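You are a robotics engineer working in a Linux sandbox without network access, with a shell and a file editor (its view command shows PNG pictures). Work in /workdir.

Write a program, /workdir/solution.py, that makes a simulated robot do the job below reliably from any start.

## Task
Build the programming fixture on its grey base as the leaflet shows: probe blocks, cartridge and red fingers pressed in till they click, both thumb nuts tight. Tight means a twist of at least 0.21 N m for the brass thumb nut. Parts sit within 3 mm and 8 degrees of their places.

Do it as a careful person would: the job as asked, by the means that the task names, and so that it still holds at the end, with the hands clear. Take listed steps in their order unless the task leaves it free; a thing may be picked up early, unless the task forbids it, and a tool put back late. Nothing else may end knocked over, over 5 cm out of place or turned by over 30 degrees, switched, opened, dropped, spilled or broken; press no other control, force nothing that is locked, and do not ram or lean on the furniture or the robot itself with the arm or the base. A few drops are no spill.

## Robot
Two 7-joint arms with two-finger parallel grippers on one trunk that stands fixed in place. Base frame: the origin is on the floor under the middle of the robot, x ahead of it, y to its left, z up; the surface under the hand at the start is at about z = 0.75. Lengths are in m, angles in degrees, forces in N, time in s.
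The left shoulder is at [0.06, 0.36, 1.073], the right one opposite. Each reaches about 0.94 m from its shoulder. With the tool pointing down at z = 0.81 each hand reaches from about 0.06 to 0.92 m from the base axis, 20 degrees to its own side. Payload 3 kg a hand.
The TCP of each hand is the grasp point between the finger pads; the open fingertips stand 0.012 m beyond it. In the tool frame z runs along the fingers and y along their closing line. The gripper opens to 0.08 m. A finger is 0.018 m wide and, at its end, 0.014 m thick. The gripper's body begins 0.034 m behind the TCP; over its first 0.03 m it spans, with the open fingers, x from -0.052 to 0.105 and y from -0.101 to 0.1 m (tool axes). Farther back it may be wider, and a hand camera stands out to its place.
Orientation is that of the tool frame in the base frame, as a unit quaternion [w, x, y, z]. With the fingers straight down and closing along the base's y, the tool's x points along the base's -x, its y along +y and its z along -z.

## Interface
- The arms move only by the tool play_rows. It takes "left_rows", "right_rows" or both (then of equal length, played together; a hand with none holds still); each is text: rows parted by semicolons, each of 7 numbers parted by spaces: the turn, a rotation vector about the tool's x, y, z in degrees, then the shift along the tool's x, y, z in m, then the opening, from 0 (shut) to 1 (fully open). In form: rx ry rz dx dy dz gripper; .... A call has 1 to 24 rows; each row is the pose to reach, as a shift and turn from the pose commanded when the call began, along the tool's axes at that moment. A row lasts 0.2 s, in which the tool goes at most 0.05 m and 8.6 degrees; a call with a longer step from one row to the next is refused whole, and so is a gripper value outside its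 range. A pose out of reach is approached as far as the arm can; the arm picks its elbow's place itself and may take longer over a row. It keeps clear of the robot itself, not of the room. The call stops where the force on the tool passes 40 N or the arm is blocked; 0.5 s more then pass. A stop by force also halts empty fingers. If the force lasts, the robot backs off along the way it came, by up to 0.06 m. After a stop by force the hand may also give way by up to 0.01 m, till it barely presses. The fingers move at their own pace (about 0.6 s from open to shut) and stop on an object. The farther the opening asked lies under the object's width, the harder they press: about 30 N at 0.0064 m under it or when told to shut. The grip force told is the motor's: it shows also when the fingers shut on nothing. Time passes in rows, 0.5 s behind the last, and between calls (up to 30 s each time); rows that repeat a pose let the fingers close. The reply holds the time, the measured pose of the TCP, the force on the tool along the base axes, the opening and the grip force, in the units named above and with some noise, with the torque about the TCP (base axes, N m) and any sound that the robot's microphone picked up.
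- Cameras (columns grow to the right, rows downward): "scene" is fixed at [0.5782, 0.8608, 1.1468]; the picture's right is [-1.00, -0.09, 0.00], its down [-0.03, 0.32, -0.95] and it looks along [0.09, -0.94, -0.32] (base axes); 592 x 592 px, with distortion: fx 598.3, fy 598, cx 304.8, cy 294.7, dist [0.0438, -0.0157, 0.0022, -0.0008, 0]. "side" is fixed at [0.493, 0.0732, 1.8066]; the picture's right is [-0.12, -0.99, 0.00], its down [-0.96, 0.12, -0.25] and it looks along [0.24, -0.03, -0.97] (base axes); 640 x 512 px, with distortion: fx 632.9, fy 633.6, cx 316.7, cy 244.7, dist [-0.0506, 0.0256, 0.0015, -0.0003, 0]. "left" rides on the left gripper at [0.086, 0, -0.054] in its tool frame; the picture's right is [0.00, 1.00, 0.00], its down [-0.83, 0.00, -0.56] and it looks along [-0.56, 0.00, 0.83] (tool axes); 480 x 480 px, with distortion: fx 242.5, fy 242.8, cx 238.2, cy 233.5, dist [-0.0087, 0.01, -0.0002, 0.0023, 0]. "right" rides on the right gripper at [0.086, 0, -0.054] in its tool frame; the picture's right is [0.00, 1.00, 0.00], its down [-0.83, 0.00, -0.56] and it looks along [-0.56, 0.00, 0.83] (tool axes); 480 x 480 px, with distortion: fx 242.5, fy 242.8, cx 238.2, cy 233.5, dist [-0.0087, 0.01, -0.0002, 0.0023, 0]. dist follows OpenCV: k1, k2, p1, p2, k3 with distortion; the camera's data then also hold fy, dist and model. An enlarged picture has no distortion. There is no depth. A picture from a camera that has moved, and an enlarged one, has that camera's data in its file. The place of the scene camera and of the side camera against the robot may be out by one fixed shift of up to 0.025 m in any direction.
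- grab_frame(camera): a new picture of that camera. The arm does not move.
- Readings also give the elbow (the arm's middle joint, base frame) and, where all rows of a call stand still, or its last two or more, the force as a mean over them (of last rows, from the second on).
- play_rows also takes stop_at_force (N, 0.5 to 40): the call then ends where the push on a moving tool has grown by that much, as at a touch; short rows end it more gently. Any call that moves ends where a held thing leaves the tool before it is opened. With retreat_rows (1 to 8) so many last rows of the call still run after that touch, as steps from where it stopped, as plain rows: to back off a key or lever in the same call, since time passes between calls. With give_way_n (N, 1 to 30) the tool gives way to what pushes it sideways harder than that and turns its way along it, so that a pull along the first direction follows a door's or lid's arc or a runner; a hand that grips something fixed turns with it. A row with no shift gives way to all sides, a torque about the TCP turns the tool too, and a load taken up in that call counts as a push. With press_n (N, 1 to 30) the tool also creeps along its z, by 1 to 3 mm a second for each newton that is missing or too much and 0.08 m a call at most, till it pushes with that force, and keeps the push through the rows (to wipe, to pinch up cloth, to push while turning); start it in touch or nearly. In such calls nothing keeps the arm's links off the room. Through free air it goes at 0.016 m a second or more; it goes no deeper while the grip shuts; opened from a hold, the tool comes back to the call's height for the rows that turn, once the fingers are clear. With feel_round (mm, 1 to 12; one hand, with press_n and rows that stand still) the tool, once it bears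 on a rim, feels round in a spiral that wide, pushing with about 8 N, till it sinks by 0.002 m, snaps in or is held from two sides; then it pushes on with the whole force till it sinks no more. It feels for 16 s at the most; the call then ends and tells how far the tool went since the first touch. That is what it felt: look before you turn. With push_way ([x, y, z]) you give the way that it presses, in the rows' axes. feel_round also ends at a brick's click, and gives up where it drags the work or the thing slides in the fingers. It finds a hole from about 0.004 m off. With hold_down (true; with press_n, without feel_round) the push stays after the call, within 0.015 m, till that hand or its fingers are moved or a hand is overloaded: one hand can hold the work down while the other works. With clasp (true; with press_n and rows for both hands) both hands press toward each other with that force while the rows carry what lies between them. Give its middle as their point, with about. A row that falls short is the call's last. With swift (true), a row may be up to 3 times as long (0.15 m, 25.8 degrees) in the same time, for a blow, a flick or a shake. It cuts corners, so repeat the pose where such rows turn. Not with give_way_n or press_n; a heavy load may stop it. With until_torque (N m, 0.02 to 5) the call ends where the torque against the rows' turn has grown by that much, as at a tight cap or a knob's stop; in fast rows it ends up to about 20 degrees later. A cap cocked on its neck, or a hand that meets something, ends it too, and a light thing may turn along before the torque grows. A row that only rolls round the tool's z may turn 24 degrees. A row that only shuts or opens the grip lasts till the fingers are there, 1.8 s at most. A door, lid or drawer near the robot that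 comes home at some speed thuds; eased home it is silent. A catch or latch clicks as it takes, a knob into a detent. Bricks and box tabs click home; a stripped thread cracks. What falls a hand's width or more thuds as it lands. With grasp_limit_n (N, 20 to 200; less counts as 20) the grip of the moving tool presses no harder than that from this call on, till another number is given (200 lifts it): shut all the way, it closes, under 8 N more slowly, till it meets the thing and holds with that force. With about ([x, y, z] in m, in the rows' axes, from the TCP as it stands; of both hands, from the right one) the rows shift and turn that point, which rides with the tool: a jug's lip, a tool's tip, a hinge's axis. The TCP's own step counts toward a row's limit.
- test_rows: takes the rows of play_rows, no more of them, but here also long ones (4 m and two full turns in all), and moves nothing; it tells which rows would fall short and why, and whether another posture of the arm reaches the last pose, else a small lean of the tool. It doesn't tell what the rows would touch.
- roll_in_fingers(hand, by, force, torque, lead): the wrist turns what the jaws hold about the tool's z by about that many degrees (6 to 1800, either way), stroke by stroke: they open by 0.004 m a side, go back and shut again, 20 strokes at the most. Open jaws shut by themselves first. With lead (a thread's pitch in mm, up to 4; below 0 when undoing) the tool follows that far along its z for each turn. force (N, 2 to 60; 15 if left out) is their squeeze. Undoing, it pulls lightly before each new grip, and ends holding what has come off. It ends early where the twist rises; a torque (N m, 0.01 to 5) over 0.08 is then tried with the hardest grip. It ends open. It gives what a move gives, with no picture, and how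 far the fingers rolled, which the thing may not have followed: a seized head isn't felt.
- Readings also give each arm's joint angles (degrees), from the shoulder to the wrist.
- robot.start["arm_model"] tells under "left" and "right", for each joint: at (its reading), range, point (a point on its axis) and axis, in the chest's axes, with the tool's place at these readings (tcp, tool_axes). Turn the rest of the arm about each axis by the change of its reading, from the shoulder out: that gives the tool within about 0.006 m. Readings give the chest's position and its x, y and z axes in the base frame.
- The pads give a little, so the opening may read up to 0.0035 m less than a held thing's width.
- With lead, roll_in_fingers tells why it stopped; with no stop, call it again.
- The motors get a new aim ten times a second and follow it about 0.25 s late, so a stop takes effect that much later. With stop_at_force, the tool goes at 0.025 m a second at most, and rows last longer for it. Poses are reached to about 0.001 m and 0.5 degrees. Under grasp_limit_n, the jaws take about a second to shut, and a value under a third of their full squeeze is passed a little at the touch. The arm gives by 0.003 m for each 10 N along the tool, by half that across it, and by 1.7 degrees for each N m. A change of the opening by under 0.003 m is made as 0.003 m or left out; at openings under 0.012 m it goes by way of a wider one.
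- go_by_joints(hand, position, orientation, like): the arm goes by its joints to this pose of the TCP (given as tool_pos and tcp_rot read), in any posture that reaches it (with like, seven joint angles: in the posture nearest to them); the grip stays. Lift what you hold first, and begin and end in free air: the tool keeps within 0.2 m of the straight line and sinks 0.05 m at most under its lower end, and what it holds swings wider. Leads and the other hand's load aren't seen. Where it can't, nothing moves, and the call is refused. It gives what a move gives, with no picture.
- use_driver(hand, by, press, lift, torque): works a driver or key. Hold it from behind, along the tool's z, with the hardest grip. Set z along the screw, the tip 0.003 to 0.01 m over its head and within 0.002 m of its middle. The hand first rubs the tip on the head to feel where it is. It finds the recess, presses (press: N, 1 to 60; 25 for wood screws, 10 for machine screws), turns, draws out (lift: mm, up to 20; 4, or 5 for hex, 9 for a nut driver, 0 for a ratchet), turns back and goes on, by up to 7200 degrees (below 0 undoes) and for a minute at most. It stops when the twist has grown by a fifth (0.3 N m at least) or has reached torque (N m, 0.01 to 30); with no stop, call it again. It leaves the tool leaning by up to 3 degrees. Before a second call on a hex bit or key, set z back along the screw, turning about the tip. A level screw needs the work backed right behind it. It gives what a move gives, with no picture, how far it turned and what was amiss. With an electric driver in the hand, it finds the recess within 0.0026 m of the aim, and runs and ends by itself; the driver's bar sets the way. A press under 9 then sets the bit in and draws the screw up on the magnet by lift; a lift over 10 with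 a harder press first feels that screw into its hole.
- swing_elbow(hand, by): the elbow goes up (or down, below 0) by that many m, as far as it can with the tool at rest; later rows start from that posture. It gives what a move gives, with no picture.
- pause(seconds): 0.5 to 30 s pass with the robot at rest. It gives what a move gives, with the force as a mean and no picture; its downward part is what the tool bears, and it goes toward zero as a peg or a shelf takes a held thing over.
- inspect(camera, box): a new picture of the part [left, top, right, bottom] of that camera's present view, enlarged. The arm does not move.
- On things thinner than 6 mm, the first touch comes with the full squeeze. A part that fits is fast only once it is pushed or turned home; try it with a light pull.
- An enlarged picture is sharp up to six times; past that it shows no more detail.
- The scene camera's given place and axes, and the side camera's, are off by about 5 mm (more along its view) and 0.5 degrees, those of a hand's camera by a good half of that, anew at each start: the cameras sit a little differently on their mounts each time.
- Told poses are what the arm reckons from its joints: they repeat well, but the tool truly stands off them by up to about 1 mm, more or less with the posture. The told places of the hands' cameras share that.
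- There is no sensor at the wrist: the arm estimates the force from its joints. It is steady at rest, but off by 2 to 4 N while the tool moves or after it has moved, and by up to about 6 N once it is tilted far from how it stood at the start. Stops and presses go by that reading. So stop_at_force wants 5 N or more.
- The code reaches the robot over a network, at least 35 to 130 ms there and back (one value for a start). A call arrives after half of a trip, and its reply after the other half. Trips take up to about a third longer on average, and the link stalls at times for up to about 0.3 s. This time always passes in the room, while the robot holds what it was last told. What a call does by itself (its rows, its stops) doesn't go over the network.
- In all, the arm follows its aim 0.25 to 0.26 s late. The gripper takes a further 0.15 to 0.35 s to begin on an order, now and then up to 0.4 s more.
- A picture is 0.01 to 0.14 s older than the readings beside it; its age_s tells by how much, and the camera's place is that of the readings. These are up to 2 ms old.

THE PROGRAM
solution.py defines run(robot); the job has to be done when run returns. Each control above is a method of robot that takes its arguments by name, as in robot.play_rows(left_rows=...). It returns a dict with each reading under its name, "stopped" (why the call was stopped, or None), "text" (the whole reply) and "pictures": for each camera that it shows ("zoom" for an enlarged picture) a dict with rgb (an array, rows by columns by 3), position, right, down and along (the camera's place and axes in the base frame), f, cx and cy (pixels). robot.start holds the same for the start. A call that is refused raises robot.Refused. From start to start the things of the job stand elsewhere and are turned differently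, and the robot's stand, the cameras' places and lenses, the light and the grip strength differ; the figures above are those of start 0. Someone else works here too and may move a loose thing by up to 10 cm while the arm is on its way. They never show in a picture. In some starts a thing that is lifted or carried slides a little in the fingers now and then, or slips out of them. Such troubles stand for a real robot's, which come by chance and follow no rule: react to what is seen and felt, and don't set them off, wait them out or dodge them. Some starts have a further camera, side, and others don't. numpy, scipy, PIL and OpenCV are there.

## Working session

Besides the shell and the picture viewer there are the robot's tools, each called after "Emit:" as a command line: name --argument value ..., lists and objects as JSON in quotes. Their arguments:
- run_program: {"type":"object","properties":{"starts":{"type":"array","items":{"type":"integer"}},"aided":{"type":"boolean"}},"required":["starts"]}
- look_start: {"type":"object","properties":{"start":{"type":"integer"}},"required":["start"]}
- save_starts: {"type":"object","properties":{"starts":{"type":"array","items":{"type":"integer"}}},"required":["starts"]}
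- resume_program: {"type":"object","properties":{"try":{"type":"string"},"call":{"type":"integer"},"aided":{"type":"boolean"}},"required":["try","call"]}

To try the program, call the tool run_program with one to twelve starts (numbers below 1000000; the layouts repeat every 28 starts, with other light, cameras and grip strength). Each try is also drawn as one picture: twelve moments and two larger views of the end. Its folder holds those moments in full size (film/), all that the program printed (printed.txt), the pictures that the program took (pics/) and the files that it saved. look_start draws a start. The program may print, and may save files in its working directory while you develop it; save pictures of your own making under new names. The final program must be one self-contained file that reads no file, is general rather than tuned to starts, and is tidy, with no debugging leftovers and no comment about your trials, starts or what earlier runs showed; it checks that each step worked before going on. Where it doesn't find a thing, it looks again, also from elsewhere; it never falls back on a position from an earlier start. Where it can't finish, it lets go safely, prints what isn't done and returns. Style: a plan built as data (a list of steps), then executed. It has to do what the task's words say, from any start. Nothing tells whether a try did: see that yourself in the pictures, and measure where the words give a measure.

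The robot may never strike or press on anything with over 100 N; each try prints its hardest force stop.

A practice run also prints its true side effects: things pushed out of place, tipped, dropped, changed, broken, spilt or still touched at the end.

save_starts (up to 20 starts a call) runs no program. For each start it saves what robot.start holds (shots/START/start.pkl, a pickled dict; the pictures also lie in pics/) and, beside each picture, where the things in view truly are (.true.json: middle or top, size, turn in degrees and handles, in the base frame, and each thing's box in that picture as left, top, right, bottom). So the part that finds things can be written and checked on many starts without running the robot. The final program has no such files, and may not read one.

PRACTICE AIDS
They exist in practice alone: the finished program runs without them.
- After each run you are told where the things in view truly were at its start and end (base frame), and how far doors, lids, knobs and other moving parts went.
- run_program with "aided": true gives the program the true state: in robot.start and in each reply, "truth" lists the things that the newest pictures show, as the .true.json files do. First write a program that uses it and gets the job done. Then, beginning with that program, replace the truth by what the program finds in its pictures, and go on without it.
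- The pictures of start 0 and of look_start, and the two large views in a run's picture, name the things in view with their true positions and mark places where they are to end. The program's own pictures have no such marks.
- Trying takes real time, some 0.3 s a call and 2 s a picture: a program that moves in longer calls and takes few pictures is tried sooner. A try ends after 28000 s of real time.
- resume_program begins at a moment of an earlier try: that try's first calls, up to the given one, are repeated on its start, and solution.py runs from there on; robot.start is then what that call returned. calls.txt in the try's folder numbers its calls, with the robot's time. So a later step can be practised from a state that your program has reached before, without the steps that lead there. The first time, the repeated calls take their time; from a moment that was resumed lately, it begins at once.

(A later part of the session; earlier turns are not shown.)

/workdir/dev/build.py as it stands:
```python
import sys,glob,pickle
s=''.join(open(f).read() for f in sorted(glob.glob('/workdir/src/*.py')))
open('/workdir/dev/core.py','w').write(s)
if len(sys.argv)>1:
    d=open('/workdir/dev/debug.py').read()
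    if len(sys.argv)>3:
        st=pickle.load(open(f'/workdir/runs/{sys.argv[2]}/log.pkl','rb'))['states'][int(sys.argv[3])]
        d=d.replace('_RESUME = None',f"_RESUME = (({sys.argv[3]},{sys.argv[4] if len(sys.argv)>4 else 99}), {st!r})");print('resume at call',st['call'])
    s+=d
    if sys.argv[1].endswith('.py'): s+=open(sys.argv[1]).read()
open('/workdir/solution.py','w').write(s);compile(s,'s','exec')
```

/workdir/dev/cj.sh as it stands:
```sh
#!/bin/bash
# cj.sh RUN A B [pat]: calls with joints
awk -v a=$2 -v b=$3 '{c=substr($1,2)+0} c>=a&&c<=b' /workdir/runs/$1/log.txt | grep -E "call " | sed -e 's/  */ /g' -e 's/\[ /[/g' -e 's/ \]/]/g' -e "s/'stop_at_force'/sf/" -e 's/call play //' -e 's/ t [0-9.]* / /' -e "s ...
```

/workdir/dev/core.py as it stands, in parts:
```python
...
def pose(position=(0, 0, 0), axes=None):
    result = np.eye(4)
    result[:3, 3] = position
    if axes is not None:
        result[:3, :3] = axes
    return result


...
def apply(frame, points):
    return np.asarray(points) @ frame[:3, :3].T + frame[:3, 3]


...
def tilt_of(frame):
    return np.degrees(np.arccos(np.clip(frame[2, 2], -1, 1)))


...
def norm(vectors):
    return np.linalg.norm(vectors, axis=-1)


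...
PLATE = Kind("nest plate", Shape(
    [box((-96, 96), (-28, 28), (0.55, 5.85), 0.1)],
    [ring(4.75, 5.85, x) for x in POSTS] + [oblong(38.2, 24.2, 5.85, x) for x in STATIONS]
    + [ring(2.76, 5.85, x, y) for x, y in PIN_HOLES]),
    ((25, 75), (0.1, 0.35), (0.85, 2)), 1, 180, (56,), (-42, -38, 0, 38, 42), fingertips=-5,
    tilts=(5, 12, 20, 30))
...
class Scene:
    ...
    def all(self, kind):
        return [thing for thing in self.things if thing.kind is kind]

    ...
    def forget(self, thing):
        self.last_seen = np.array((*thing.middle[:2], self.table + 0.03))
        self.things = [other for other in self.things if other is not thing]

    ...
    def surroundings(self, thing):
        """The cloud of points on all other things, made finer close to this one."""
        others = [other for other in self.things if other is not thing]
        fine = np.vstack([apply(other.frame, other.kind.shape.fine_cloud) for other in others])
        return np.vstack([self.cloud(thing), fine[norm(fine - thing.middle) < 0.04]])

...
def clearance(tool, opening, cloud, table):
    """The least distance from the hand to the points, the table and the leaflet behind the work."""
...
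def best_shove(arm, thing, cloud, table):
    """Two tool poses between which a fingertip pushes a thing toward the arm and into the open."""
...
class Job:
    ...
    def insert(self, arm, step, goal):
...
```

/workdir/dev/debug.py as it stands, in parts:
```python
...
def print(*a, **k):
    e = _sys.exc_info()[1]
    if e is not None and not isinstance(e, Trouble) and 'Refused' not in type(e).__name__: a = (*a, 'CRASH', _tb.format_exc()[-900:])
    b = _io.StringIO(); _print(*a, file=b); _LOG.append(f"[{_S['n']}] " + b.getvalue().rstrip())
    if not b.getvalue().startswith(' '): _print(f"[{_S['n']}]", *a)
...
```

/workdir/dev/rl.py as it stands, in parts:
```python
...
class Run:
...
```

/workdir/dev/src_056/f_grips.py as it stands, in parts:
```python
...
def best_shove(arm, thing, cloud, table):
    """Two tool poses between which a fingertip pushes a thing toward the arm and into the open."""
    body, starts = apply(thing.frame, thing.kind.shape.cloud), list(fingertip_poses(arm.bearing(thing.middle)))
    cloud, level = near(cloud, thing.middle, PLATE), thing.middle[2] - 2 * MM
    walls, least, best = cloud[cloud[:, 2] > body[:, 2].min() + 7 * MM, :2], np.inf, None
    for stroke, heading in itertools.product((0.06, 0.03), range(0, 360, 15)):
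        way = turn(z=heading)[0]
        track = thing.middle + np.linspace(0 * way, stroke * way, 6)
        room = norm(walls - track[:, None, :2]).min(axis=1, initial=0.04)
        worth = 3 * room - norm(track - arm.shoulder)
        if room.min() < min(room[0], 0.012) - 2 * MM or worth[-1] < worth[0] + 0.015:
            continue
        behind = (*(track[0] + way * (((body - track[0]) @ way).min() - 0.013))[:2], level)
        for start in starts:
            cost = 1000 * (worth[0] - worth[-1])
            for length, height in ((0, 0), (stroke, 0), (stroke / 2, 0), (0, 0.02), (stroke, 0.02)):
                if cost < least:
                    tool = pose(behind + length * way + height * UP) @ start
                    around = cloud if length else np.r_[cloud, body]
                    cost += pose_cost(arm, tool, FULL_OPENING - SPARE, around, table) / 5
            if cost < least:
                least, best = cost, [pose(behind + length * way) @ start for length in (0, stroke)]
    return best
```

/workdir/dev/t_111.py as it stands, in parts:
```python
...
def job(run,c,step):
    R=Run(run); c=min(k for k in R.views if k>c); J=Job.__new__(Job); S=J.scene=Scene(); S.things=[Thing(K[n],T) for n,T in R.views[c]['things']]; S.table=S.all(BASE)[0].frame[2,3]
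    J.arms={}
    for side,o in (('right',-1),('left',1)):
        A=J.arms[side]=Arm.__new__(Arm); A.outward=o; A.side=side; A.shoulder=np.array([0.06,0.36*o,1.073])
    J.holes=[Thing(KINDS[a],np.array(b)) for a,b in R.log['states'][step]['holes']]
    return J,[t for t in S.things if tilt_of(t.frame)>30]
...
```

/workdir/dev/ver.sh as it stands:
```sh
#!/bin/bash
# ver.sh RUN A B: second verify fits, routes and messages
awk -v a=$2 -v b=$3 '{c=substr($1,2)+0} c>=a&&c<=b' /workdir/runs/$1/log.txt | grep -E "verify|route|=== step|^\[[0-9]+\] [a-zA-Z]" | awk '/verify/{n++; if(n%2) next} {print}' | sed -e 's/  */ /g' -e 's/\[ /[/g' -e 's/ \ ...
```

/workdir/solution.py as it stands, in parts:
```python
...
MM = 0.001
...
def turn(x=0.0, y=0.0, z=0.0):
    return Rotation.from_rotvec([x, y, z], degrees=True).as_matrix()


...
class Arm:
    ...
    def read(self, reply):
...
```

Emit:
run_program --starts '[126,127,128,129,130,131,132,133]' --aided true

```text
start 126: the program ran to its end; ended at 5060 s after 4084 calls; force stops 0; side effects: none; picture: runs/056_start126/film.png
truly, at the start (base frame, m): cream nest plate middle [0.663, 0.266, 0.769], turned -65.0 degrees; orange pressure bar middle [0.759, 0.311, 0.77], turned -65.0 degrees; short white sleeve middle [0.807, 0.419, 0.761], turned -65.0 degrees; long black sleeve middle [0.829, 0.372, 0.766], turned -65.0 degrees; short white sleeve middle [0.851, 0.325, 0.761], turned -65.0 degrees; long black sleeve middle [0.873, 0.278, 0.766], turned -65.0 degrees; steel locating pin middle [0.807, -0.187, 0.782], turned -83.0 degrees; steel locating pin middle [0.812, -0.227, 0.782], turned -83.0 degrees; steel locating pin middle [0.817, -0.267, 0.782], turned -83.0 degrees; steel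 locating pin middle [0.822, -0.306, 0.782], turned -83.0 degrees; brown probe block middle [0.733, -0.191, 0.762], turned -65.0 degrees; red pressure finger middle [0.827, -0.346, 0.773], turned -83.0 degrees; brass thumb nut middle [0.672, -0.204, 0.757], turned -109.0 degrees; brown probe block middle [0.717, -0.272, 0.762], turned -119.0 degrees; red pressure finger middle [0.832, -0.386, 0.773], turned -83.0 degrees; brass thumb nut middle [0.624, -0.177, 0.757], turned -89.0 degrees
truly, at the end (base frame, m): cream nest plate middle [0.769, 0.04, 0.797], turned -90.0 degrees; orange pressure bar middle [0.77, 0.04, 0.828], turned -90.0 degrees; short white sleeve middle [0.769, -0.042, 0.787], turned 41.0 degrees; long black sleeve middle [0.769, 0.122, 0.812], turned -98.0 degrees; short white sleeve middle [0.77, 0.122, 0.787], turned -80.0 degrees; long black sleeve middle [0.77, -0.042, 0.812], turned -92.0 degrees; steel locating pin middle [0.767, 0.085, 0.8], turned -88.0 degrees; steel locating pin middle [0.876, -0.026, 0.755], turned -87.0 degrees; steel locating pin middle [0.782, -0.009, 0.805], turned 163.0 degrees; steel locating pin middle [0.754, 0.093, 0.805], turned 149.0 degrees; brown probe block middle [0.77, 0.072, 0.792], turned -90.0 degrees; red pressure finger middle [0.872, -0.327, 0.773], turned -48.0 degrees; brass thumb nut middle [0.77, -0.042, 0.839], turned -107.0 degrees; brown probe block middle [0.77, 0.008, 0.792], turned -90.0 degrees; red pressure finger middle [0.742, -0.197, 0.758], turned -72.0 degrees; brass thumb nut middle [0.77, 0.122, 0.839], turned -76.0 degrees
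[330] DROP white sleeve [772. 122. 875.]
[442] DROP white sleeve [862. 175. 877.]
[634] DROP locating pin [793.  -2. 884.]
[796] no hand can get at the locating pin
[831] no hand can get at the locating pin
[1035] DROP pressure bar [766. 141. 872.]
[1089] the thumb nut is no longer where it was
[1376] the red finger does not click in
[1435] the red finger does not click in
[1507] the red finger is no longer where it was
[4080] a locating pin has left its hole
[4081] a locating pin has left its hole
[4084] not done: locating pin at (-23, 20, -2) mm on the nest plate
[4084] not done: locating pin at (41, 20, -2) mm on the nest plate
[4084] not done: locating pin at (23, -20, -2) mm on the nest plate
[4084] not done: red finger at (-32, 0, -17) mm on the pressure bar
[4084] not done: red finger at (32, 0, -17) mm on the pressure bar
real 5583

start 127: the program ran to its end; ended at 1925 s after 1441 calls; force stops 0; side effects: none; picture: runs/056_start127/film.png
truly, at the start (base frame, m): cream nest plate middle [0.639, 0.336, 0.769], turned -87.0 degrees; orange pressure bar middle [0.744, 0.342, 0.77], turned -87.0 degrees; short white sleeve middle [0.829, 0.424, 0.761], turned -87.0 degrees; long black sleeve middle [0.832, 0.372, 0.766], turned -87.0 degrees; short white sleeve middle [0.835, 0.321, 0.761], turned -87.0 degrees; long black sleeve middle [0.838, 0.269, 0.766], turned -87.0 degrees; steel locating pin middle [0.885, -0.185, 0.782], turned -115.0 degrees; steel locating pin middle [0.868, -0.222, 0.782], turned -115.0 degrees; steel locating pin middle [0.851, -0.258, 0.782], turned -115.0 degrees; steel locating pin middle [0.833, -0.294, 0.782], turned -115.0 degrees; brown probe block middle [0.66, -0.067, 0.762], turned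 -80.0 degrees; red pressure finger middle [0.816, -0.33, 0.773], turned -115.0 degrees; brass thumb nut middle [0.687, -0.166, 0.757], turned -88.0 degrees; brown probe block middle [0.678, -0.219, 0.762], turned -125.0 degrees; red pressure finger middle [0.799, -0.366, 0.773], turned -115.0 degrees; brass thumb nut middle [0.623, -0.22, 0.757], turned -84.0 degrees
truly, at the end (base frame, m): cream nest plate middle [0.771, 0.039, 0.797], turned -90.0 degrees; orange pressure bar middle [0.77, 0.04, 0.828], turned -90.0 degrees; short white sleeve middle [0.77, -0.042, 0.787], turned 151.0 degrees; long black sleeve middle [0.77, 0.122, 0.812], turned -108.0 degrees; short white sleeve middle [0.77, 0.122, 0.787], turned -112.0 degrees; long black sleeve middle [0.769, -0.042, 0.812], turned -104.0 degrees; steel locating pin middle [0.751, 0.016, 0.802], turned -130.0 degrees; steel locating pin middle [0.791, 0.062, 0.802], turned -111.0 degrees; steel locating pin middle [0.791, -0.002, 0.802], turned -175.0 degrees; steel locating pin middle [0.751, 0.08, 0.802], turned -108.0 degrees; brown probe block middle [0.77, 0.008, 0.792], turned -91.0 degrees; red pressure finger middle [0.77, 0.072, 0.825], turned -91.0 degrees; brass thumb nut middle [0.77, 0.122, 0.839], turned -98.0 degrees; brown probe block middle [0.77, 0.072, 0.792], turned -90.0 degrees; red pressure finger middle [0.77, 0.008, 0.825], turned -88.0 degrees; brass thumb nut middle [0.77, -0.042, 0.839], turned -75.0 degrees
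[141] DROP probe block [660. -67. 778.]
[509] DROP white sleeve [790. 125. 877.]
[542] the left arm stopped: stopped in row 11 (left hand): the held thing left the tool; the commanded pose is now the measured one
[861] DROP black sleeve [808. 280. 884.]
[1061] the left arm stopped: stopped in row 4 (left hand): the held thing left the tool; the commanded pose is now the measured one
[1089] the left arm stopped: stopped in row 6 (left hand): the held thing left the tool; the commanded pose is now the measured one
[1219] the right arm stopped: stopped in row 6 (right hand): the held thing left the tool; the commanded pose is now the measured one
[1247] DROP thumb nut [ 622. -219.  842.]
real 1446

start 128: the program ran to its end; ended at 1637 s after 1424 calls; force stops 0; side effects: none; picture: runs/056_start128/film.png
truly, at the start (base frame, m): cream nest plate middle [0.616, 0.315, 0.769], turned -84.0 degrees; orange pressure bar middle [0.72, 0.327, 0.77], turned -84.0 degrees; short white sleeve middle [0.801, 0.414, 0.761], turned -84.0 degrees; long black sleeve middle [0.807, 0.363, 0.766], turned -84.0 degrees; short white sleeve middle [0.813, 0.311, 0.761], turned -84.0 degrees; long black sleeve middle [0.818, 0.259, 0.766], turned -84.0 degrees; steel locating pin middle [0.841, -0.145, 0.782], turned -83.0 degrees; steel locating pin middle [0.846, -0.185, 0.782], turned -83.0 degrees; steel locating pin middle [0.851, -0.225, 0.782], turned -83.0 degrees; steel locating pin middle [0.856, -0.264, 0.782], turned -83.0 degrees; brown probe block middle [0.637, -0.06, 0.762], turned -122.0 degrees; red pressure finger middle [0.861, -0.304, 0.773], turned -83.0 degrees; brass thumb nut middle [0.588, -0.209, 0.757], turned -66.0 degrees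; brown probe block middle [0.688, -0.203, 0.762], turned -73.0 degrees; red pressure finger middle [0.866, -0.344, 0.773], turned -83.0 degrees; brass thumb nut middle [0.576, -0.27, 0.757], turned -67.0 degrees
truly, at the end (base frame, m): cream nest plate middle [0.77, 0.039, 0.797], turned -90.0 degrees; orange pressure bar middle [0.77, 0.039, 0.828], turned -90.0 degrees; short white sleeve middle [0.77, -0.042, 0.787], turned -118.0 degrees; long black sleeve middle [0.77, 0.122, 0.812], turned -109.0 degrees; short white sleeve middle [0.77, 0.122, 0.787], turned -91.0 degrees; long black sleeve middle [0.769, -0.042, 0.812], turned -111.0 degrees; steel locating pin middle [0.79, -0.002, 0.802], turned -144.0 degrees; steel locating pin middle [0.75, 0.016, 0.802], turned -105.0 degrees; steel locating pin middle [0.79, 0.062, 0.802], turned 1.0 degrees; steel locating pin middle [0.75, 0.08, 0.802], turned -94.0 degrees; brown probe block middle [0.77, 0.072, 0.792], turned -90.0 degrees; red pressure finger middle [0.77, 0.007, 0.825], turned -45.0 degrees; brass thumb nut middle [0.77, 0.122, 0.839], turned -37.0 degrees; brown probe block middle [0.77, 0.008, 0.792], turned -90.0 degrees; red pressure finger middle [0.77, 0.071, 0.825], turned -12.0 degrees; brass thumb nut middle [0.77, -0.042, 0.839], turned -60.0 degrees
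[184] DROP probe block [ 714. -132.  880.]
[238] the cartridge is no longer where it was
[340] DROP white sleeve [770. 122. 864.]
[414] DROP nest plate [611. 353. 872.]
[488] DROP locating pin [ 813. -133.  884.]
real 1370

start 129: the program ran to its end; ended at 5923 s after 4892 calls; force stops 0; side effects: none; picture: runs/056_start129/film.png
truly, at the start (base frame, m): cream nest plate middle [0.652, 0.286, 0.769], turned -61.0 degrees; orange pressure bar middle [0.744, 0.337, 0.77], turned -61.0 degrees; short white sleeve middle [0.785, 0.448, 0.761], turned -61.0 degrees; long black sleeve middle [0.81, 0.403, 0.766], turned -61.0 degrees; short white sleeve middle [0.835, 0.357, 0.761], turned -61.0 degrees; long black sleeve middle [0.86, 0.312, 0.766], turned -61.0 degrees; steel locating pin middle [0.814, -0.173, 0.782], turned -95.0 degrees; steel locating pin middle [0.811, -0.213, 0.782], turned -95.0 degrees; steel locating pin middle [0.807, -0.253, 0.782], turned -95.0 degrees; steel locating pin middle [0.804, -0.293, 0.782], turned -95.0 degrees; brown probe block middle [0.648, -0.087, 0.762], turned -97.0 degrees; red pressure finger middle [0.801, -0.332, 0.773], turned -95.0 degrees; brass thumb nut middle [0.593, -0.205, 0.757], turned -54.0 degrees; brown probe block middle [0.673, -0.175, 0.762], turned -88.0 degrees; red pressure finger middle [0.797, -0.372, 0.773], turned -95.0 degrees; brass thumb nut middle [0.66, -0.319, 0.757], turned -100.0 degrees
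truly, at the end (base frame, m): cream nest plate middle [0.77, 0.04, 0.797], turned -90.0 degrees; orange pressure bar middle [0.769, 0.04, 0.828], turned -90.0 degrees; short white sleeve middle [0.77, -0.042, 0.787], turned -101.0 degrees; long black sleeve middle [0.77, 0.121, 0.812], turned -81.0 degrees; short white sleeve middle [0.77, 0.122, 0.787], turned -88.0 degrees; long black sleeve middle [0.769, -0.042, 0.812], turned -107.0 degrees; steel locating pin middle [0.762, 0.089, 0.802], turned 15.0 degrees; steel locating pin middle [0.768, 0.06, 0.801], turned -111.0 degrees; steel locating pin middle [0.764, 0.003, 0.801], turned -176.0 degrees; steel locating pin middle [0.789, -0.001, 0.802], turned -119.0 degrees; brown probe block middle [0.77, 0.072, 0.792], turned -90.0 degrees; red pressure finger middle [0.798, -0.333, 0.773], turned 38.0 degrees; brass thumb nut middle [0.77, 0.122, 0.839], turned -23.0 degrees; brown probe block middle [0.77, 0.008, 0.792], turned -91.0 degrees; red pressure finger middle [0.793, -0.374, 0.773], turned -80.0 degrees; brass thumb nut middle [0.77, -0.042, 0.839], turned -95.0 degrees
[546] DROP locating pin [772. -13. 884.]
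[996] a locating pin has left its hole
[997] a locating pin has left its hole
[1415] the locating pin is no longer where it was
[1939] DROP pressure bar [755. 206. 873.]
[1966] the left arm stopped: stopped in row 1 (left hand): the held thing left the tool; the commanded pose is now the measured one
[2126] DROP thumb nut [ 661. -317.  773.]
[2130] the thumb nut is stuck
[2256] DROP red finger [ 798. -334.  828.]
[2337] the red finger does not click in
[2394] the red finger does not click in
[4892] not done: locating pin at (-23, 20, -2) mm on the nest plate
[4892] not done: locating pin at (-41, -20, -2) mm on the nest plate
[4892] not done: locating pin at (23, -20, -2) mm on the nest plate
[4892] not done: red finger at (-32, 0, -17) mm on the pressure bar
[4892] not done: red finger at (32, 0, -17) mm on the pressure bar
real 7483

start 130: the program ran to its end; ended at 1558 s after 1181 calls; force stops 0; side effects: none; picture: runs/056_start130/film.png
truly, at the start (base frame, m): cream nest plate middle [0.626, 0.291, 0.769], turned -84.0 degrees; orange pressure bar middle [0.73, 0.301, 0.77], turned -84.0 degrees; short white sleeve middle [0.812, 0.388, 0.761], turned -84.0 degrees; long black sleeve middle [0.817, 0.336, 0.766], turned -84.0 degrees; short white sleeve middle [0.823, 0.284, 0.761], turned -84.0 degrees; long black sleeve middle [0.828, 0.232, 0.766], turned -84.0 degrees; steel locating pin middle [0.842, -0.208, 0.782], turned -92.0 degrees; steel locating pin middle [0.841, -0.248, 0.782], turned -92.0 degrees; steel locating pin middle [0.839, -0.288, 0.782], turned -92.0 degrees; steel locating pin middle [0.837, -0.328, 0.782], turned -92.0 degrees; brown probe block middle [0.677, -0.131, 0.762], turned -60.0 degrees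; red pressure finger middle [0.836, -0.368, 0.773], turned -92.0 degrees; brass thumb nut middle [0.626, -0.218, 0.757], turned -122.0 degrees; brown probe block middle [0.749, -0.252, 0.762], turned -97.0 degrees; red pressure finger middle [0.834, -0.408, 0.773], turned -92.0 degrees; brass thumb nut middle [0.666, -0.321, 0.757], turned -119.0 degrees
truly, at the end (base frame, m): cream nest plate middle [0.77, 0.04, 0.797], turned -90.0 degrees; orange pressure bar middle [0.77, 0.04, 0.828], turned -90.0 degrees; short white sleeve middle [0.77, 0.122, 0.787], turned -101.0 degrees; long black sleeve middle [0.77, 0.122, 0.812], turned -107.0 degrees; short white sleeve middle [0.77, -0.042, 0.787], turned -107.0 degrees; long black sleeve middle [0.77, -0.042, 0.812], turned -96.0 degrees; steel locating pin middle [0.79, 0.062, 0.802], turned -83.0 degrees; steel locating pin middle [0.75, 0.017, 0.802], turned -86.0 degrees; steel locating pin middle [0.75, 0.081, 0.802], turned -104.0 degrees; steel locating pin middle [0.79, -0.002, 0.802], turned -147.0 degrees; brown probe block middle [0.77, 0.072, 0.792], turned -90.0 degrees; red pressure finger middle [0.77, 0.008, 0.825], turned -82.0 degrees; brass thumb nut middle [0.77, -0.042, 0.839], turned -115.0 degrees; brown probe block middle [0.77, 0.008, 0.792], turned -90.0 degrees; red pressure finger middle [0.77, 0.072, 0.825], turned -8.0 degrees; brass thumb nut middle [0.77, 0.122, 0.839], turned -94.0 degrees
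[179] DROP probe block [ 748. -253.  780.]
[247] DROP cartridge [640.  40. 803.]
[480] DROP locating pin [ 818. -149.  884.]
[772] DROP pressure bar [730. 300. 854.]
[867] the thumb nut is no longer where it was
real 1221

start 131: the program ran to its end; ended at 1511 s after 1192 calls; force stops 0; side effects: none; picture: runs/056_start131/film.png
truly, at the start (base frame, m): cream nest plate middle [0.665, 0.371, 0.769], turned -103.0 degrees; orange pressure bar middle [0.768, 0.347, 0.77], turned -103.0 degrees; short white sleeve middle [0.873, 0.403, 0.761], turned -103.0 degrees; long black sleeve middle [0.861, 0.352, 0.766], turned -103.0 degrees; short white sleeve middle [0.849, 0.302, 0.761], turned -103.0 degrees; long black sleeve middle [0.837, 0.251, 0.766], turned -103.0 degrees; steel locating pin middle [0.809, -0.192, 0.782], turned -93.0 degrees; steel locating pin middle [0.807, -0.232, 0.782], turned -93.0 degrees; steel locating pin middle [0.806, -0.272, 0.782], turned -93.0 degrees; steel locating pin middle [0.804, -0.312, 0.782], turned -93.0 degrees; brown probe block middle [0.66, -0.172, 0.762], turned -75.0 degrees; red pressure finger middle [0.802, -0.352, 0.773], turned -93.0 degrees; brass thumb nut middle [0.571, -0.194, 0.757], turned -69.0 degrees; brown probe block middle [0.725, -0.142, 0.762], turned -81.0 degrees; red pressure finger middle [0.8, -0.392, 0.773], turned -93.0 degrees; brass thumb nut middle [0.617, -0.3, 0.757], turned -116.0 degrees
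truly, at the end (base frame, m): cream nest plate middle [0.77, 0.04, 0.797], turned 90.0 degrees; orange pressure bar middle [0.769, 0.04, 0.828], turned 90.0 degrees; short white sleeve middle [0.77, -0.042, 0.787], turned -133.0 degrees; long black sleeve middle [0.77, 0.122, 0.812], turned -135.0 degrees; short white sleeve middle [0.77, 0.122, 0.787], turned -131.0 degrees; long black sleeve middle [0.77, -0.042, 0.812], turned -99.0 degrees; steel locating pin middle [0.75, 0.081, 0.802], turned -100.0 degrees; steel locating pin middle [0.749, 0.016, 0.802], turned -118.0 degrees; steel locating pin middle [0.79, -0.002, 0.802], turned -143.0 degrees; steel locating pin middle [0.79, 0.063, 0.802], turned -70.0 degrees; brown probe block middle [0.77, 0.072, 0.792], turned -90.0 degrees; red pressure finger middle [0.769, 0.008, 0.825], turned -119.0 degrees; brass thumb nut middle [0.77, 0.122, 0.839], turned -25.0 degrees; brown probe block middle [0.77, 0.008, 0.792], turned -90.0 degrees; red pressure finger middle [0.769, 0.072, 0.825], turned -70.0 degrees; brass thumb nut middle [0.77, -0.042, 0.839], turned -105.0 degrees
[191] the right arm stopped: stopped in row 6 (right hand): the held thing left the tool; the commanded pose is now the measured one
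[257] DROP cartridge [641.  40. 826.]
[341] DROP white sleeve [770. 122. 865.]
[678] DROP black sleeve [837. 252. 884.]
[844] the left arm stopped: stopped in row 5 (left hand): the held thing left the tool; the commanded pose is now the measured one
[1138] DROP red finger [ 798. -392.  821.]
real 1253

start 132: the program ran to its end; ended at 1657 s after 1336 calls; force stops 0; side effects: none; picture: runs/056_start132/film.png
truly, at the start (base frame, m): cream nest plate middle [0.649, 0.386, 0.769], turned -89.0 degrees; orange pressure bar middle [0.754, 0.387, 0.77], turned -89.0 degrees; short white sleeve middle [0.843, 0.466, 0.761], turned -89.0 degrees; long black sleeve middle [0.843, 0.414, 0.766], turned -89.0 degrees; short white sleeve middle [0.844, 0.362, 0.761], turned -89.0 degrees; long black sleeve middle [0.844, 0.31, 0.766], turned -89.0 degrees; steel locating pin middle [0.886, -0.17, 0.782], turned -104.0 degrees; steel locating pin middle [0.877, -0.209, 0.782], turned -104.0 degrees; steel locating pin middle [0.867, -0.248, 0.782], turned -104.0 degrees; steel locating pin middle [0.857, -0.286, 0.782], turned -104.0 degrees; brown probe block middle [0.665, -0.096, 0.762], turned -75.0 degrees; red pressure finger middle [0.847, -0.325, 0.773], turned -104.0 degrees; brass thumb nut middle [0.566, -0.149, 0.757], turned -92.0 degrees; brown probe block middle [0.652, -0.172, 0.762], turned -76.0 degrees; red pressure finger middle [0.838, -0.364, 0.773], turned -104.0 degrees; brass thumb nut middle [0.574, -0.264, 0.757], turned -92.0 degrees
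truly, at the end (base frame, m): cream nest plate middle [0.77, 0.04, 0.797], turned 90.0 degrees; orange pressure bar middle [0.771, 0.04, 0.828], turned 90.0 degrees; short white sleeve middle [0.77, -0.042, 0.787], turned -152.0 degrees; long black sleeve middle [0.77, 0.121, 0.812], turned -111.0 degrees; short white sleeve middle [0.77, 0.122, 0.787], turned -95.0 degrees; long black sleeve middle [0.77, -0.042, 0.812], turned 58.0 degrees; steel locating pin middle [0.79, 0.063, 0.802], turned -76.0 degrees; steel locating pin middle [0.75, 0.081, 0.802], turned -110.0 degrees; steel locating pin middle [0.75, 0.017, 0.802], turned -116.0 degrees; brown probe block middle [0.77, 0.008, 0.792], turned -90.0 degrees; red pressure finger middle [0.77, 0.008, 0.825], turned -102.0 degrees; brass thumb nut middle [0.77, 0.122, 0.839], turned -64.0 degrees; brown probe block middle [0.77, 0.072, 0.792], turned -90.0 degrees; red pressure finger middle [0.771, 0.072, 0.825], turned -62.0 degrees; brass thumb nut middle [0.77, -0.042, 0.839], turned -94.0 degrees; green firmware cartridge middle [0.818, 0.04, 0.795], turned -90.0 degrees
[140] the probe block is no longer where it was
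[275] the right arm stopped: stopped in row 6 (right hand): the held thing left the tool; the commanded pose is now the measured one
[383] DROP white sleeve [803. 195. 879.]
[641] DROP locating pin [849. -83. 876.]
[810] DROP black sleeve [843. 310. 846.]
[970] DROP pressure bar [756. 326. 873.]
real 1265

start 133: the program ran to its end; ended at 1883 s after 1530 calls; force stops 0; side effects: none; picture: runs/056_start133/film.png
truly, at the start (base frame, m): cream nest plate middle [0.653, 0.387, 0.769], turned -117.0 degrees; orange pressure bar middle [0.747, 0.34, 0.77], turned -117.0 degrees; short white sleeve middle [0.862, 0.369, 0.761], turned -117.0 degrees; long black sleeve middle [0.839, 0.322, 0.766], turned -117.0 degrees; short white sleeve middle [0.815, 0.276, 0.761], turned -117.0 degrees; long black sleeve middle [0.792, 0.23, 0.766], turned -117.0 degrees; steel locating pin middle [0.854, -0.197, 0.782], turned -94.0 degrees; steel locating pin middle [0.851, -0.237, 0.782], turned -94.0 degrees; steel locating pin middle [0.848, -0.277, 0.782], turned -94.0 degrees; steel locating pin middle [0.846, -0.317, 0.782], turned -94.0 degrees; brown probe block middle [0.678, -0.174, 0.762], turned -77.0 degrees; red pressure finger middle [0.843, -0.357, 0.773], turned -94.0 degrees; brass thumb nut middle [0.621, -0.186, 0.757], turned -80.0 degrees; brown probe block middle [0.689, -0.231, 0.762], turned -107.0 degrees; red pressure finger middle [0.84, -0.397, 0.773], turned -94.0 degrees; brass thumb nut middle [0.572, -0.18, 0.757], turned -93.0 degrees
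truly, at the end (base frame, m): cream nest plate middle [0.77, 0.039, 0.797], turned 90.0 degrees; orange pressure bar middle [0.77, 0.04, 0.828], turned 90.0 degrees; short white sleeve middle [0.77, -0.042, 0.787], turned -158.0 degrees; long black sleeve middle [0.77, -0.042, 0.812], turned 99.0 degrees; short white sleeve middle [0.77, 0.122, 0.787], turned -135.0 degrees; long black sleeve middle [0.77, 0.122, 0.812], turned -150.0 degrees; steel locating pin middle [0.75, 0.081, 0.802], turned -76.0 degrees; steel locating pin middle [0.762, 0.015, 0.801], turned 169.0 degrees; steel locating pin middle [0.788, 0.076, 0.805], turned 27.0 degrees; steel locating pin middle [0.828, -0.003, 0.785], turned -101.0 degrees; brown probe block middle [0.77, 0.072, 0.792], turned -90.0 degrees; red pressure finger middle [0.77, 0.008, 0.825], turned -115.0 degrees; brass thumb nut middle [0.77, 0.122, 0.839], turned -62.0 degrees; brown probe block middle [0.77, 0.008, 0.792], turned -90.0 degrees; red pressure finger middle [0.77, 0.072, 0.825], turned -60.0 degrees; brass thumb nut middle [0.77, -0.042, 0.839], turned -150.0 degrees
[155] DROP probe block [771.  73. 856.]
[252] the cartridge is no longer where it was
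[643] DROP locating pin [ 845. -277.  885.]
[889] DROP black sleeve [806. 157. 885.]
[1101] DROP thumb nut [772. 121. 875.]
[1526] a locating pin has left its hole
[1527] a locating pin has left its hole
[1530] not done: locating pin at (-23, 20, -2) mm on the nest plate
[1530] not done: locating pin at (-41, -20, -2) mm on the nest plate
[1530] not done: locating pin at (23, -20, -2) mm on the nest plate
real 1473
```

```bash
cd /workdir; W=125 dev/ver.sh 056_start129 540 1000 | head -24; echo; W=125 dev/ver.sh 056_start133 1095 1200 | head -8; python3 - <<'E'
import sys; sys.path.insert(0,'dev')
from rl import *
for run,a in (('056_start129',500),('056_start133',900),('056_start126',600)):
    R=Run(run); last=None
    for c in sorted(R.views):
        t=R.views[c].get('truth')
        if c<a or not t: continue
        t=t['things'] if isinstance(t,dict) else t
        n=sum('pin' in x['name'] and x['tilt']>20 for x in t)
        if last is None or n>last: print(run,c,n,end='; '); last=n
    print()
E
```

```text
[546] DROP locating pin [772 -13 884]
[591] fit#336 q51 [738 19 779] tilt 88 true-err [1 0 -5] tilt 90
[601] fit#342 q81 [748 17 789] tilt 8 true-err [11 -1 4] tilt 90
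[641] fit#474 q57 [767 -75 745] tilt 9 true-err [-22 -74 -56] tilt 0
[649] fit#480 q49 [767 72 800] tilt 2 true-err [-22 9 -1] tilt 0
[657] fit#486 q54 [799 47 794] tilt 95 true-err [9 -15 -7] tilt 0
[699] fit#630 q62 [810 33 800] tilt 88 true-err [20 -29 -1] tilt 0
[711] fit#636 q56 [790 -152 752] tilt 103 true-err [-13 140 -29] tilt 0
[729] fit#684 q86 [736 19 784] tilt 89 true-err [-0 0 -0] tilt 90
[730] route [803 -290 782] right tilt 0 final True goal [749 82 792] 0 cost 1 width 0 lean 16 yaw 10 -> 0 slack 31 at [0 -1 2
[784] === step 9 locating pin clock 848 real 686
[784] route none [736 19 784]
[835] route [832 -18 784] right tilt 91 final False goal [560 -142 754] 90 cost 37 width 0 lean 18 yaw -1 -> -160 slack 172 a
[913] fit#938 q86 [569 -140 754] tilt 89 true-err [-0 0 0] tilt 90
[914] route [569 -140 754] right tilt 90 final False goal [812 -171 772] 0 cost 4 width 0 lean 42 yaw 20 -> 20 slack 128 at [
[947] route [812 -171 782] right tilt 0 final True goal [749 17 792] 0 cost 0 width 0 lean 4 yaw 9 -> -10 slack 30 at [-0 0 2
[996] a locating pin has left its hole
[997] a locating pin has left its hole
[999] === step 6 locating pin clock 1097 real 1080

[1101] DROP thumb nut [772 121 875]
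[1114] route [621 -186 757] left tilt 0 final True goal [770 121 832] 0 cost 0 width 0 lean 0 yaw -40 -> -20 slack 58 at [-0 
056_start129 502 0; 056_start129 550 1; 056_start129 797 4; 
056_start133 909 0; 056_start133 1105 3; 
056_start126 607 0; 056_start126 638 1; 056_start126 1039 4; 
```

```bash
cd /workdir && W=150 dev/cj.sh 056_start129 784 798; python3 - <<'E'
import sys; sys.path.insert(0,'dev')
from rl import *
R=Run('056_start129')
for c in (783,797):
    t=R.views[max(k for k in R.views if k<=c)]['truth']; t=t['things'] if isinstance(t,dict) else t
    print(c,[(x['name'][-5:],(np.array(x['centre'])*1e3).round().tolist(),x['tilt']) for x in t if 'pin' in x['name'] or 'plate' in x['name']])
E
cd dev && cat > t_129.py <<'E'
from t_111 import *
J,(t,*_)=job('056_start129',782,9); A=min(J.arms.values(), key=lambda arm: norm(arm.shoulder - t.middle)); J.scene.forget(t); cloud=J.scene.surroundings(t)
s=best_shove(A,t,cloud,J.scene.table); print(A.side,t.frame[:3,2],[ (x[:3,3]*1e3) for x in s],180-tilt_of(s[0]))
pl=J.scene.all(PLATE)[0]; pc=apply(pl.frame,PLATE.shape.fine_cloud)
for f in np.linspace(0,1,5):
    T=pose((s[1]-s[0])[:3,3]*f)@s[0]; print(f,round(clearance(T,0.08,pc,J.scene.table)*1e3,1),round(clearance(T,0.08,cloud,J.scene.table)*1e3,1),(apply(T,np.array([[0,.047,.012],[0,-.047,.012]]))*1e3).tolist() and apply(T,np.array([[0,.047,.012],[0,-.047,.012]])).ravel()*1e3)
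E
python3 t_129.py
```

```text
[785] r 16 [658 -530 1002] F [-0, -0, -2] g0 j4 107 j7 -18.9
[786] l 20 [753 -6 921] F [2, 0, -1] g0 j4 89 j7 16.8
[787] l 3 [753 -6 884] F [3, 0, -1] g0 j4 86 j7 23.6
[789] l 11 {sf: 9} [752 -7 834] F [0, 0, -1] g0 j4 83 j7 30.4
[790] l 20 {sf: 9} [753 50 833] F [2, 0, -2] g0 j4 87 j7 43.4
[791] l 1 {sf: 9} [753 54 833] F [1, -0, -2] g0 j4 88 j7 44.1
[792] l 6 [753 54 883] F [2, 0, -3] g0 j4 91 j7 36.8
[793] l 2 [753 52 921] F [3, 1, -1] g0 j4 93 j7 29.0
[794] l 20 [662 529 1003] F [0, 0, -0] g0 j4 106 j7 -12.7
[795] r 9 [805 -272 1021] F [-0, -2, 0] g0 j4 64 j7 -1.7
[798] r 9 [658 -530 1002] F [1, 0, 0] g0 j4 107 j7 -18.9
783 [('plate', [771.0, 40.0, 797.0], 0), ('g pin', [737.0, 19.0, 785.0], 90), ('g pin', [790.0, 63.0, 802.0], 0), ('g pin', [790.0, -1.0, 802.0], 0), ('g pin', [750.0, 81.0, 802.0], 0)]
797 [('plate', [771.0, 41.0, 797.0], 0), ('g pin', [727.0, 76.0, 784.0], 90), ('g pin', [778.0, 81.0, 801.0], 90), ('g pin', [833.0, -20.0, 785.0], 90), ('g pin', [662.0, 69.0, 755.0], 90)]
left [1.  0.2 0. ] [array([752.5,  -6.5, 834.8]), array([752.5,  53.5, 834.8])] 56.00000000000003
0.0 2.1 2.1 [788.  -15.7 866.5 736.8   2.1 789.8]
0.25 2.1 2.1 [788.   -0.7 866.5 736.8  17.1 789.8]
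0.5 2.1 2.1 [788.   14.3 866.5 736.8  32.1 789.8]
0.75 2.0 2.0 [788.   29.3 866.5 736.8  47.1 789.8]
1.0 2.0 3.0 [788.   44.3 866.5 736.8  62.1 789.8]
```

```bash
cd /workdir && sed -n 1,40p dev/t_land.py | cut -c1-200; time (cd dev; python3 t_129.py | head -1)
```

```text
"""where dropped things came to lie, and whether a route exists. t_land.py make|run"""
import sys; sys.path.insert(0,'/workdir/dev')
import os; os.environ['OMP_NUM_THREADS']='1'; os.environ['OPENBLAS_NUM_THREADS']='1'
from off import *
import glob,re,time
from multiprocessing import Pool
K={k.name:k for k in KINDS}
if sys.argv[1]=='make':
    out=[]
    for r in sorted(glob.glob('/workdir/runs/04[0-9]_*')):
        if not os.path.exists(r+'/log.pkl'): continue
        L=pickle.load(open(r+'/log.pkl','rb')); V=L['views']
        if not L['states']: continue
        for c,name in re.findall(r'^\[(\d+)\] +the (.*) slipped out',open(r+'/log.txt').read(),re.M):
            c=int(c); k=K[name]; calls=sorted(x for x in V if x>c)[:300]
            if not calls or not k.small: continue
            things=V[calls[0]]['things']; known=[apply(T,k.shape.middle) for n,T in things if n==name]
            for x in calls:
                th=V[x]['truth']; th=th.get('things') if isinstance(th,dict) else th
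                lost=[t for t in th or [] if (name in t['name'] or name=='red finger' and 'red' in t['name']) and all(norm(m-t['centre'])>0.008 for m in known)]
                if lost:
                    if not any(o[0][-2:]==r[-2:] and norm(o[3]-lost[0]['centre'])<0.004 for o in out): out.append((os.path.basename(r),c,name,np.array(lost[0]['centre']),lost[0]['tilt'],things))
                    break
    pickle.dump(out,open('/workdir/dev/land.pkl','wb')); print(len(out)); sys.exit()
cases=pickle.load(open('/workdir/dev/land.pkl','rb')); job=load('045_start68',9)
if len(sys.argv)>2: cases=[cases[int(i)] for i in sys.argv[2:]]
def setup(case,yaw):
    r,c,name,p,tilt,things=case; k=K[name]; S=job.scene
    S.things=[Thing(K[n],T) for n,T in things]; S.table=S.all(BASE)[0].frame[2,3]
    ax=turn(z=yaw)@turn(x=tilt); t=Thing(k,pose(p-ax@k.shape.middle,ax))
    t.frame[2,3]+=max(S.table-apply(t.frame,k.shape.corners)[:,2].min(),0)
    rack=S.all(RACK)[0]; job.holes=[Thing(k,rack.frame@pose(MM*np.array((x,0,30-k.shank)))) for x in RACK_HOLES]
    pts=apply(t.frame,k.shape.cloud)
    if any((s.distance(apply(inverse(o.frame),pts))<-1.5e-3).any() for o in S.things for s in o.kind.shape.solids): return None
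    S.things.append(t); return t
def one(case):
    res=''
    for yaw in (10,100,55,145,235,325,190,280):
        t=setup(case,yaw)
        if t is None or len(res)>=3: continue
left [1.  0.2 0. ] [array([752.5,  -6.5, 834.8]), array([752.5,  53.5, 834.8])] 56.00000000000003
real	0m43.226s
user	0m43.565s
sys	0m0.288s
```

```bash
cd /workdir && python3 - <<'E'
p='src/f_grips.py'; s=open(p).read()
s=s.replace('''    for stroke, heading in itertools.product((0.06, 0.03), range(0, 360, 15)):
        way = turn(z=heading)[0]
''','''    for aside, stroke, heading in itertools.product((0, -5 * MM, 5 * MM), (0.06, 0.03), range(0, 360, 15)):
        way, across, _ = turn(z=heading)
''')
s=s.replace('''        behind = (*(track[0] + way * (((body - track[0]) @ way).min() - 0.013))[:2], level)
''','''        behind = (*(track[0] + aside * across + way * (((body - track[0]) @ way).min() - 0.013))[:2], level)
''')
s=s.replace('''            cost = 1000 * (worth[0] - worth[-1])
''','''            cost = 1000 * (worth[0] - worth[-1] + 2 * abs(aside))
''')
s=s.replace("around, table) / 5","around, table) / 3")
open(p,'w').write(s)
E
python3 dev/build.py && awk 'length>120' solution.py; cd dev; time python3 t_129.py | cut -c1-100
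```

```text
left [1.  0.2 0. ] [array([750. ,  24.8, 832. ]), array([734.5,  82.7, 832. ])] 56.00000000000003
0.0 2.1 2.1 [783.4  47.3 859.  736.5   1.6 791.5]
0.25 4.8 4.8 [779.5  61.8 859.  732.6  16.1 791.5]
0.5 8.0 8.0 [775.6  76.3 859.  728.7  30.6 791.5]
0.75 11.1 11.1 [771.7  90.8 859.  724.8  45.1 791.5]
1.0 14.2 9.9 [767.8 105.2 859.  721.   59.6 791.5]
real	2m0.992s
user	2m0.917s
sys	0m0.299s
```

```bash
cd /workdir && sed -i 's/itertools.product((0, -5 \* MM, 5 \* MM), (0.06/itertools.product((0, -7 * MM, 7 * MM), (0.06/' src/f_grips.py && python3 dev/build.py && cd dev && time python3 t_129.py | cut -c1-100; sed -n 40,60p t_land.py | cut -c1-200
```

```text
left [1.  0.2 0. ] [array([742.6,  36.9, 824. ]), array([727. ,  94.9, 824. ])] 56.00000000000003
0.0 3.5 3.5 [770.4  72.1 842.3 734.6   1.1 792.2]
0.25 6.7 6.7 [766.6  86.6 842.3 730.7  15.6 792.2]
0.5 9.8 9.0 [762.7 101.1 842.3 726.8  30.1 792.2]
0.75 12.9 5.5 [758.8 115.6 842.3 722.9  44.6 792.2]
1.0 16.0 8.1 [754.9 130.1 842.3 719.   59.1 792.2]
        if t is None or len(res)>=3: continue
        step=[s for s in PLAN if s.kind is t.kind][-1]
        for n in range(4):
            if job.route(step,[t])[1]: res+='.123'[n]; break
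            t0=time.time(); arm=min(job.arms.values(), key=lambda arm: norm(arm.shoulder - t.middle)); s=best_shove(arm,t,job.scene.cloud(t),job.scene.table); s=s and [arm,*s]
            if not s or n==3: res+='#'; break
            d=(s[2]-s[1])[:3,3]
            if len(sys.argv)>2: print((t.middle*1e3).round(),s[0].side,(d*1e3).round(),'z',s[1][:3,2],'yaw',round(yaw_of(s[1])),round(time.time()-t0))
            t.frame=pose(d*0.85)@t.frame
    return res
if __name__=='__main__':
    with Pool(2) as P: res=P.map(one,cases,2)
    print(len(cases),'expected unreachable',sum(r.count('#')/max(len(r),1) for r in res))
    for i,(c,r) in enumerate(zip(cases,res)):
        if r.strip('.'): print(i,c[0],c[2][:6],(c[3]*1e3).round(),c[4],r)
real	1m58.429s
user	1m58.164s
sys	0m0.270s
```

```bash
cd /workdir && python3 dev/build.py && cp solution.py dev/solution_057.py && rm -rf dev/src_057 && cp -r src dev/src_057; awk 'length>120' solution.py | wc -l; grep -n "truth\|open(\|pickle\|debug\|TODO" solution.py; python3 - <<'E'
import ast,re
s=open('solution.py').read(); t=ast.parse(s)
names=[n.name for n in ast.walk(t) if isinstance(n,(ast.FunctionDef,ast.ClassDef))]+[x.id for n in t.body if isinstance(n,ast.Assign) for x in n.targets if isinstance(x,ast.Name)]
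print('unused:',[n for n in names if len(re.findall(r'\b'+n+r'\b',s))<2])
E
grep -n "#" solution.py | grep -v "# ----" | cut -c1-130 | wc -l
```

```text
0
unused: ['run']
25
```

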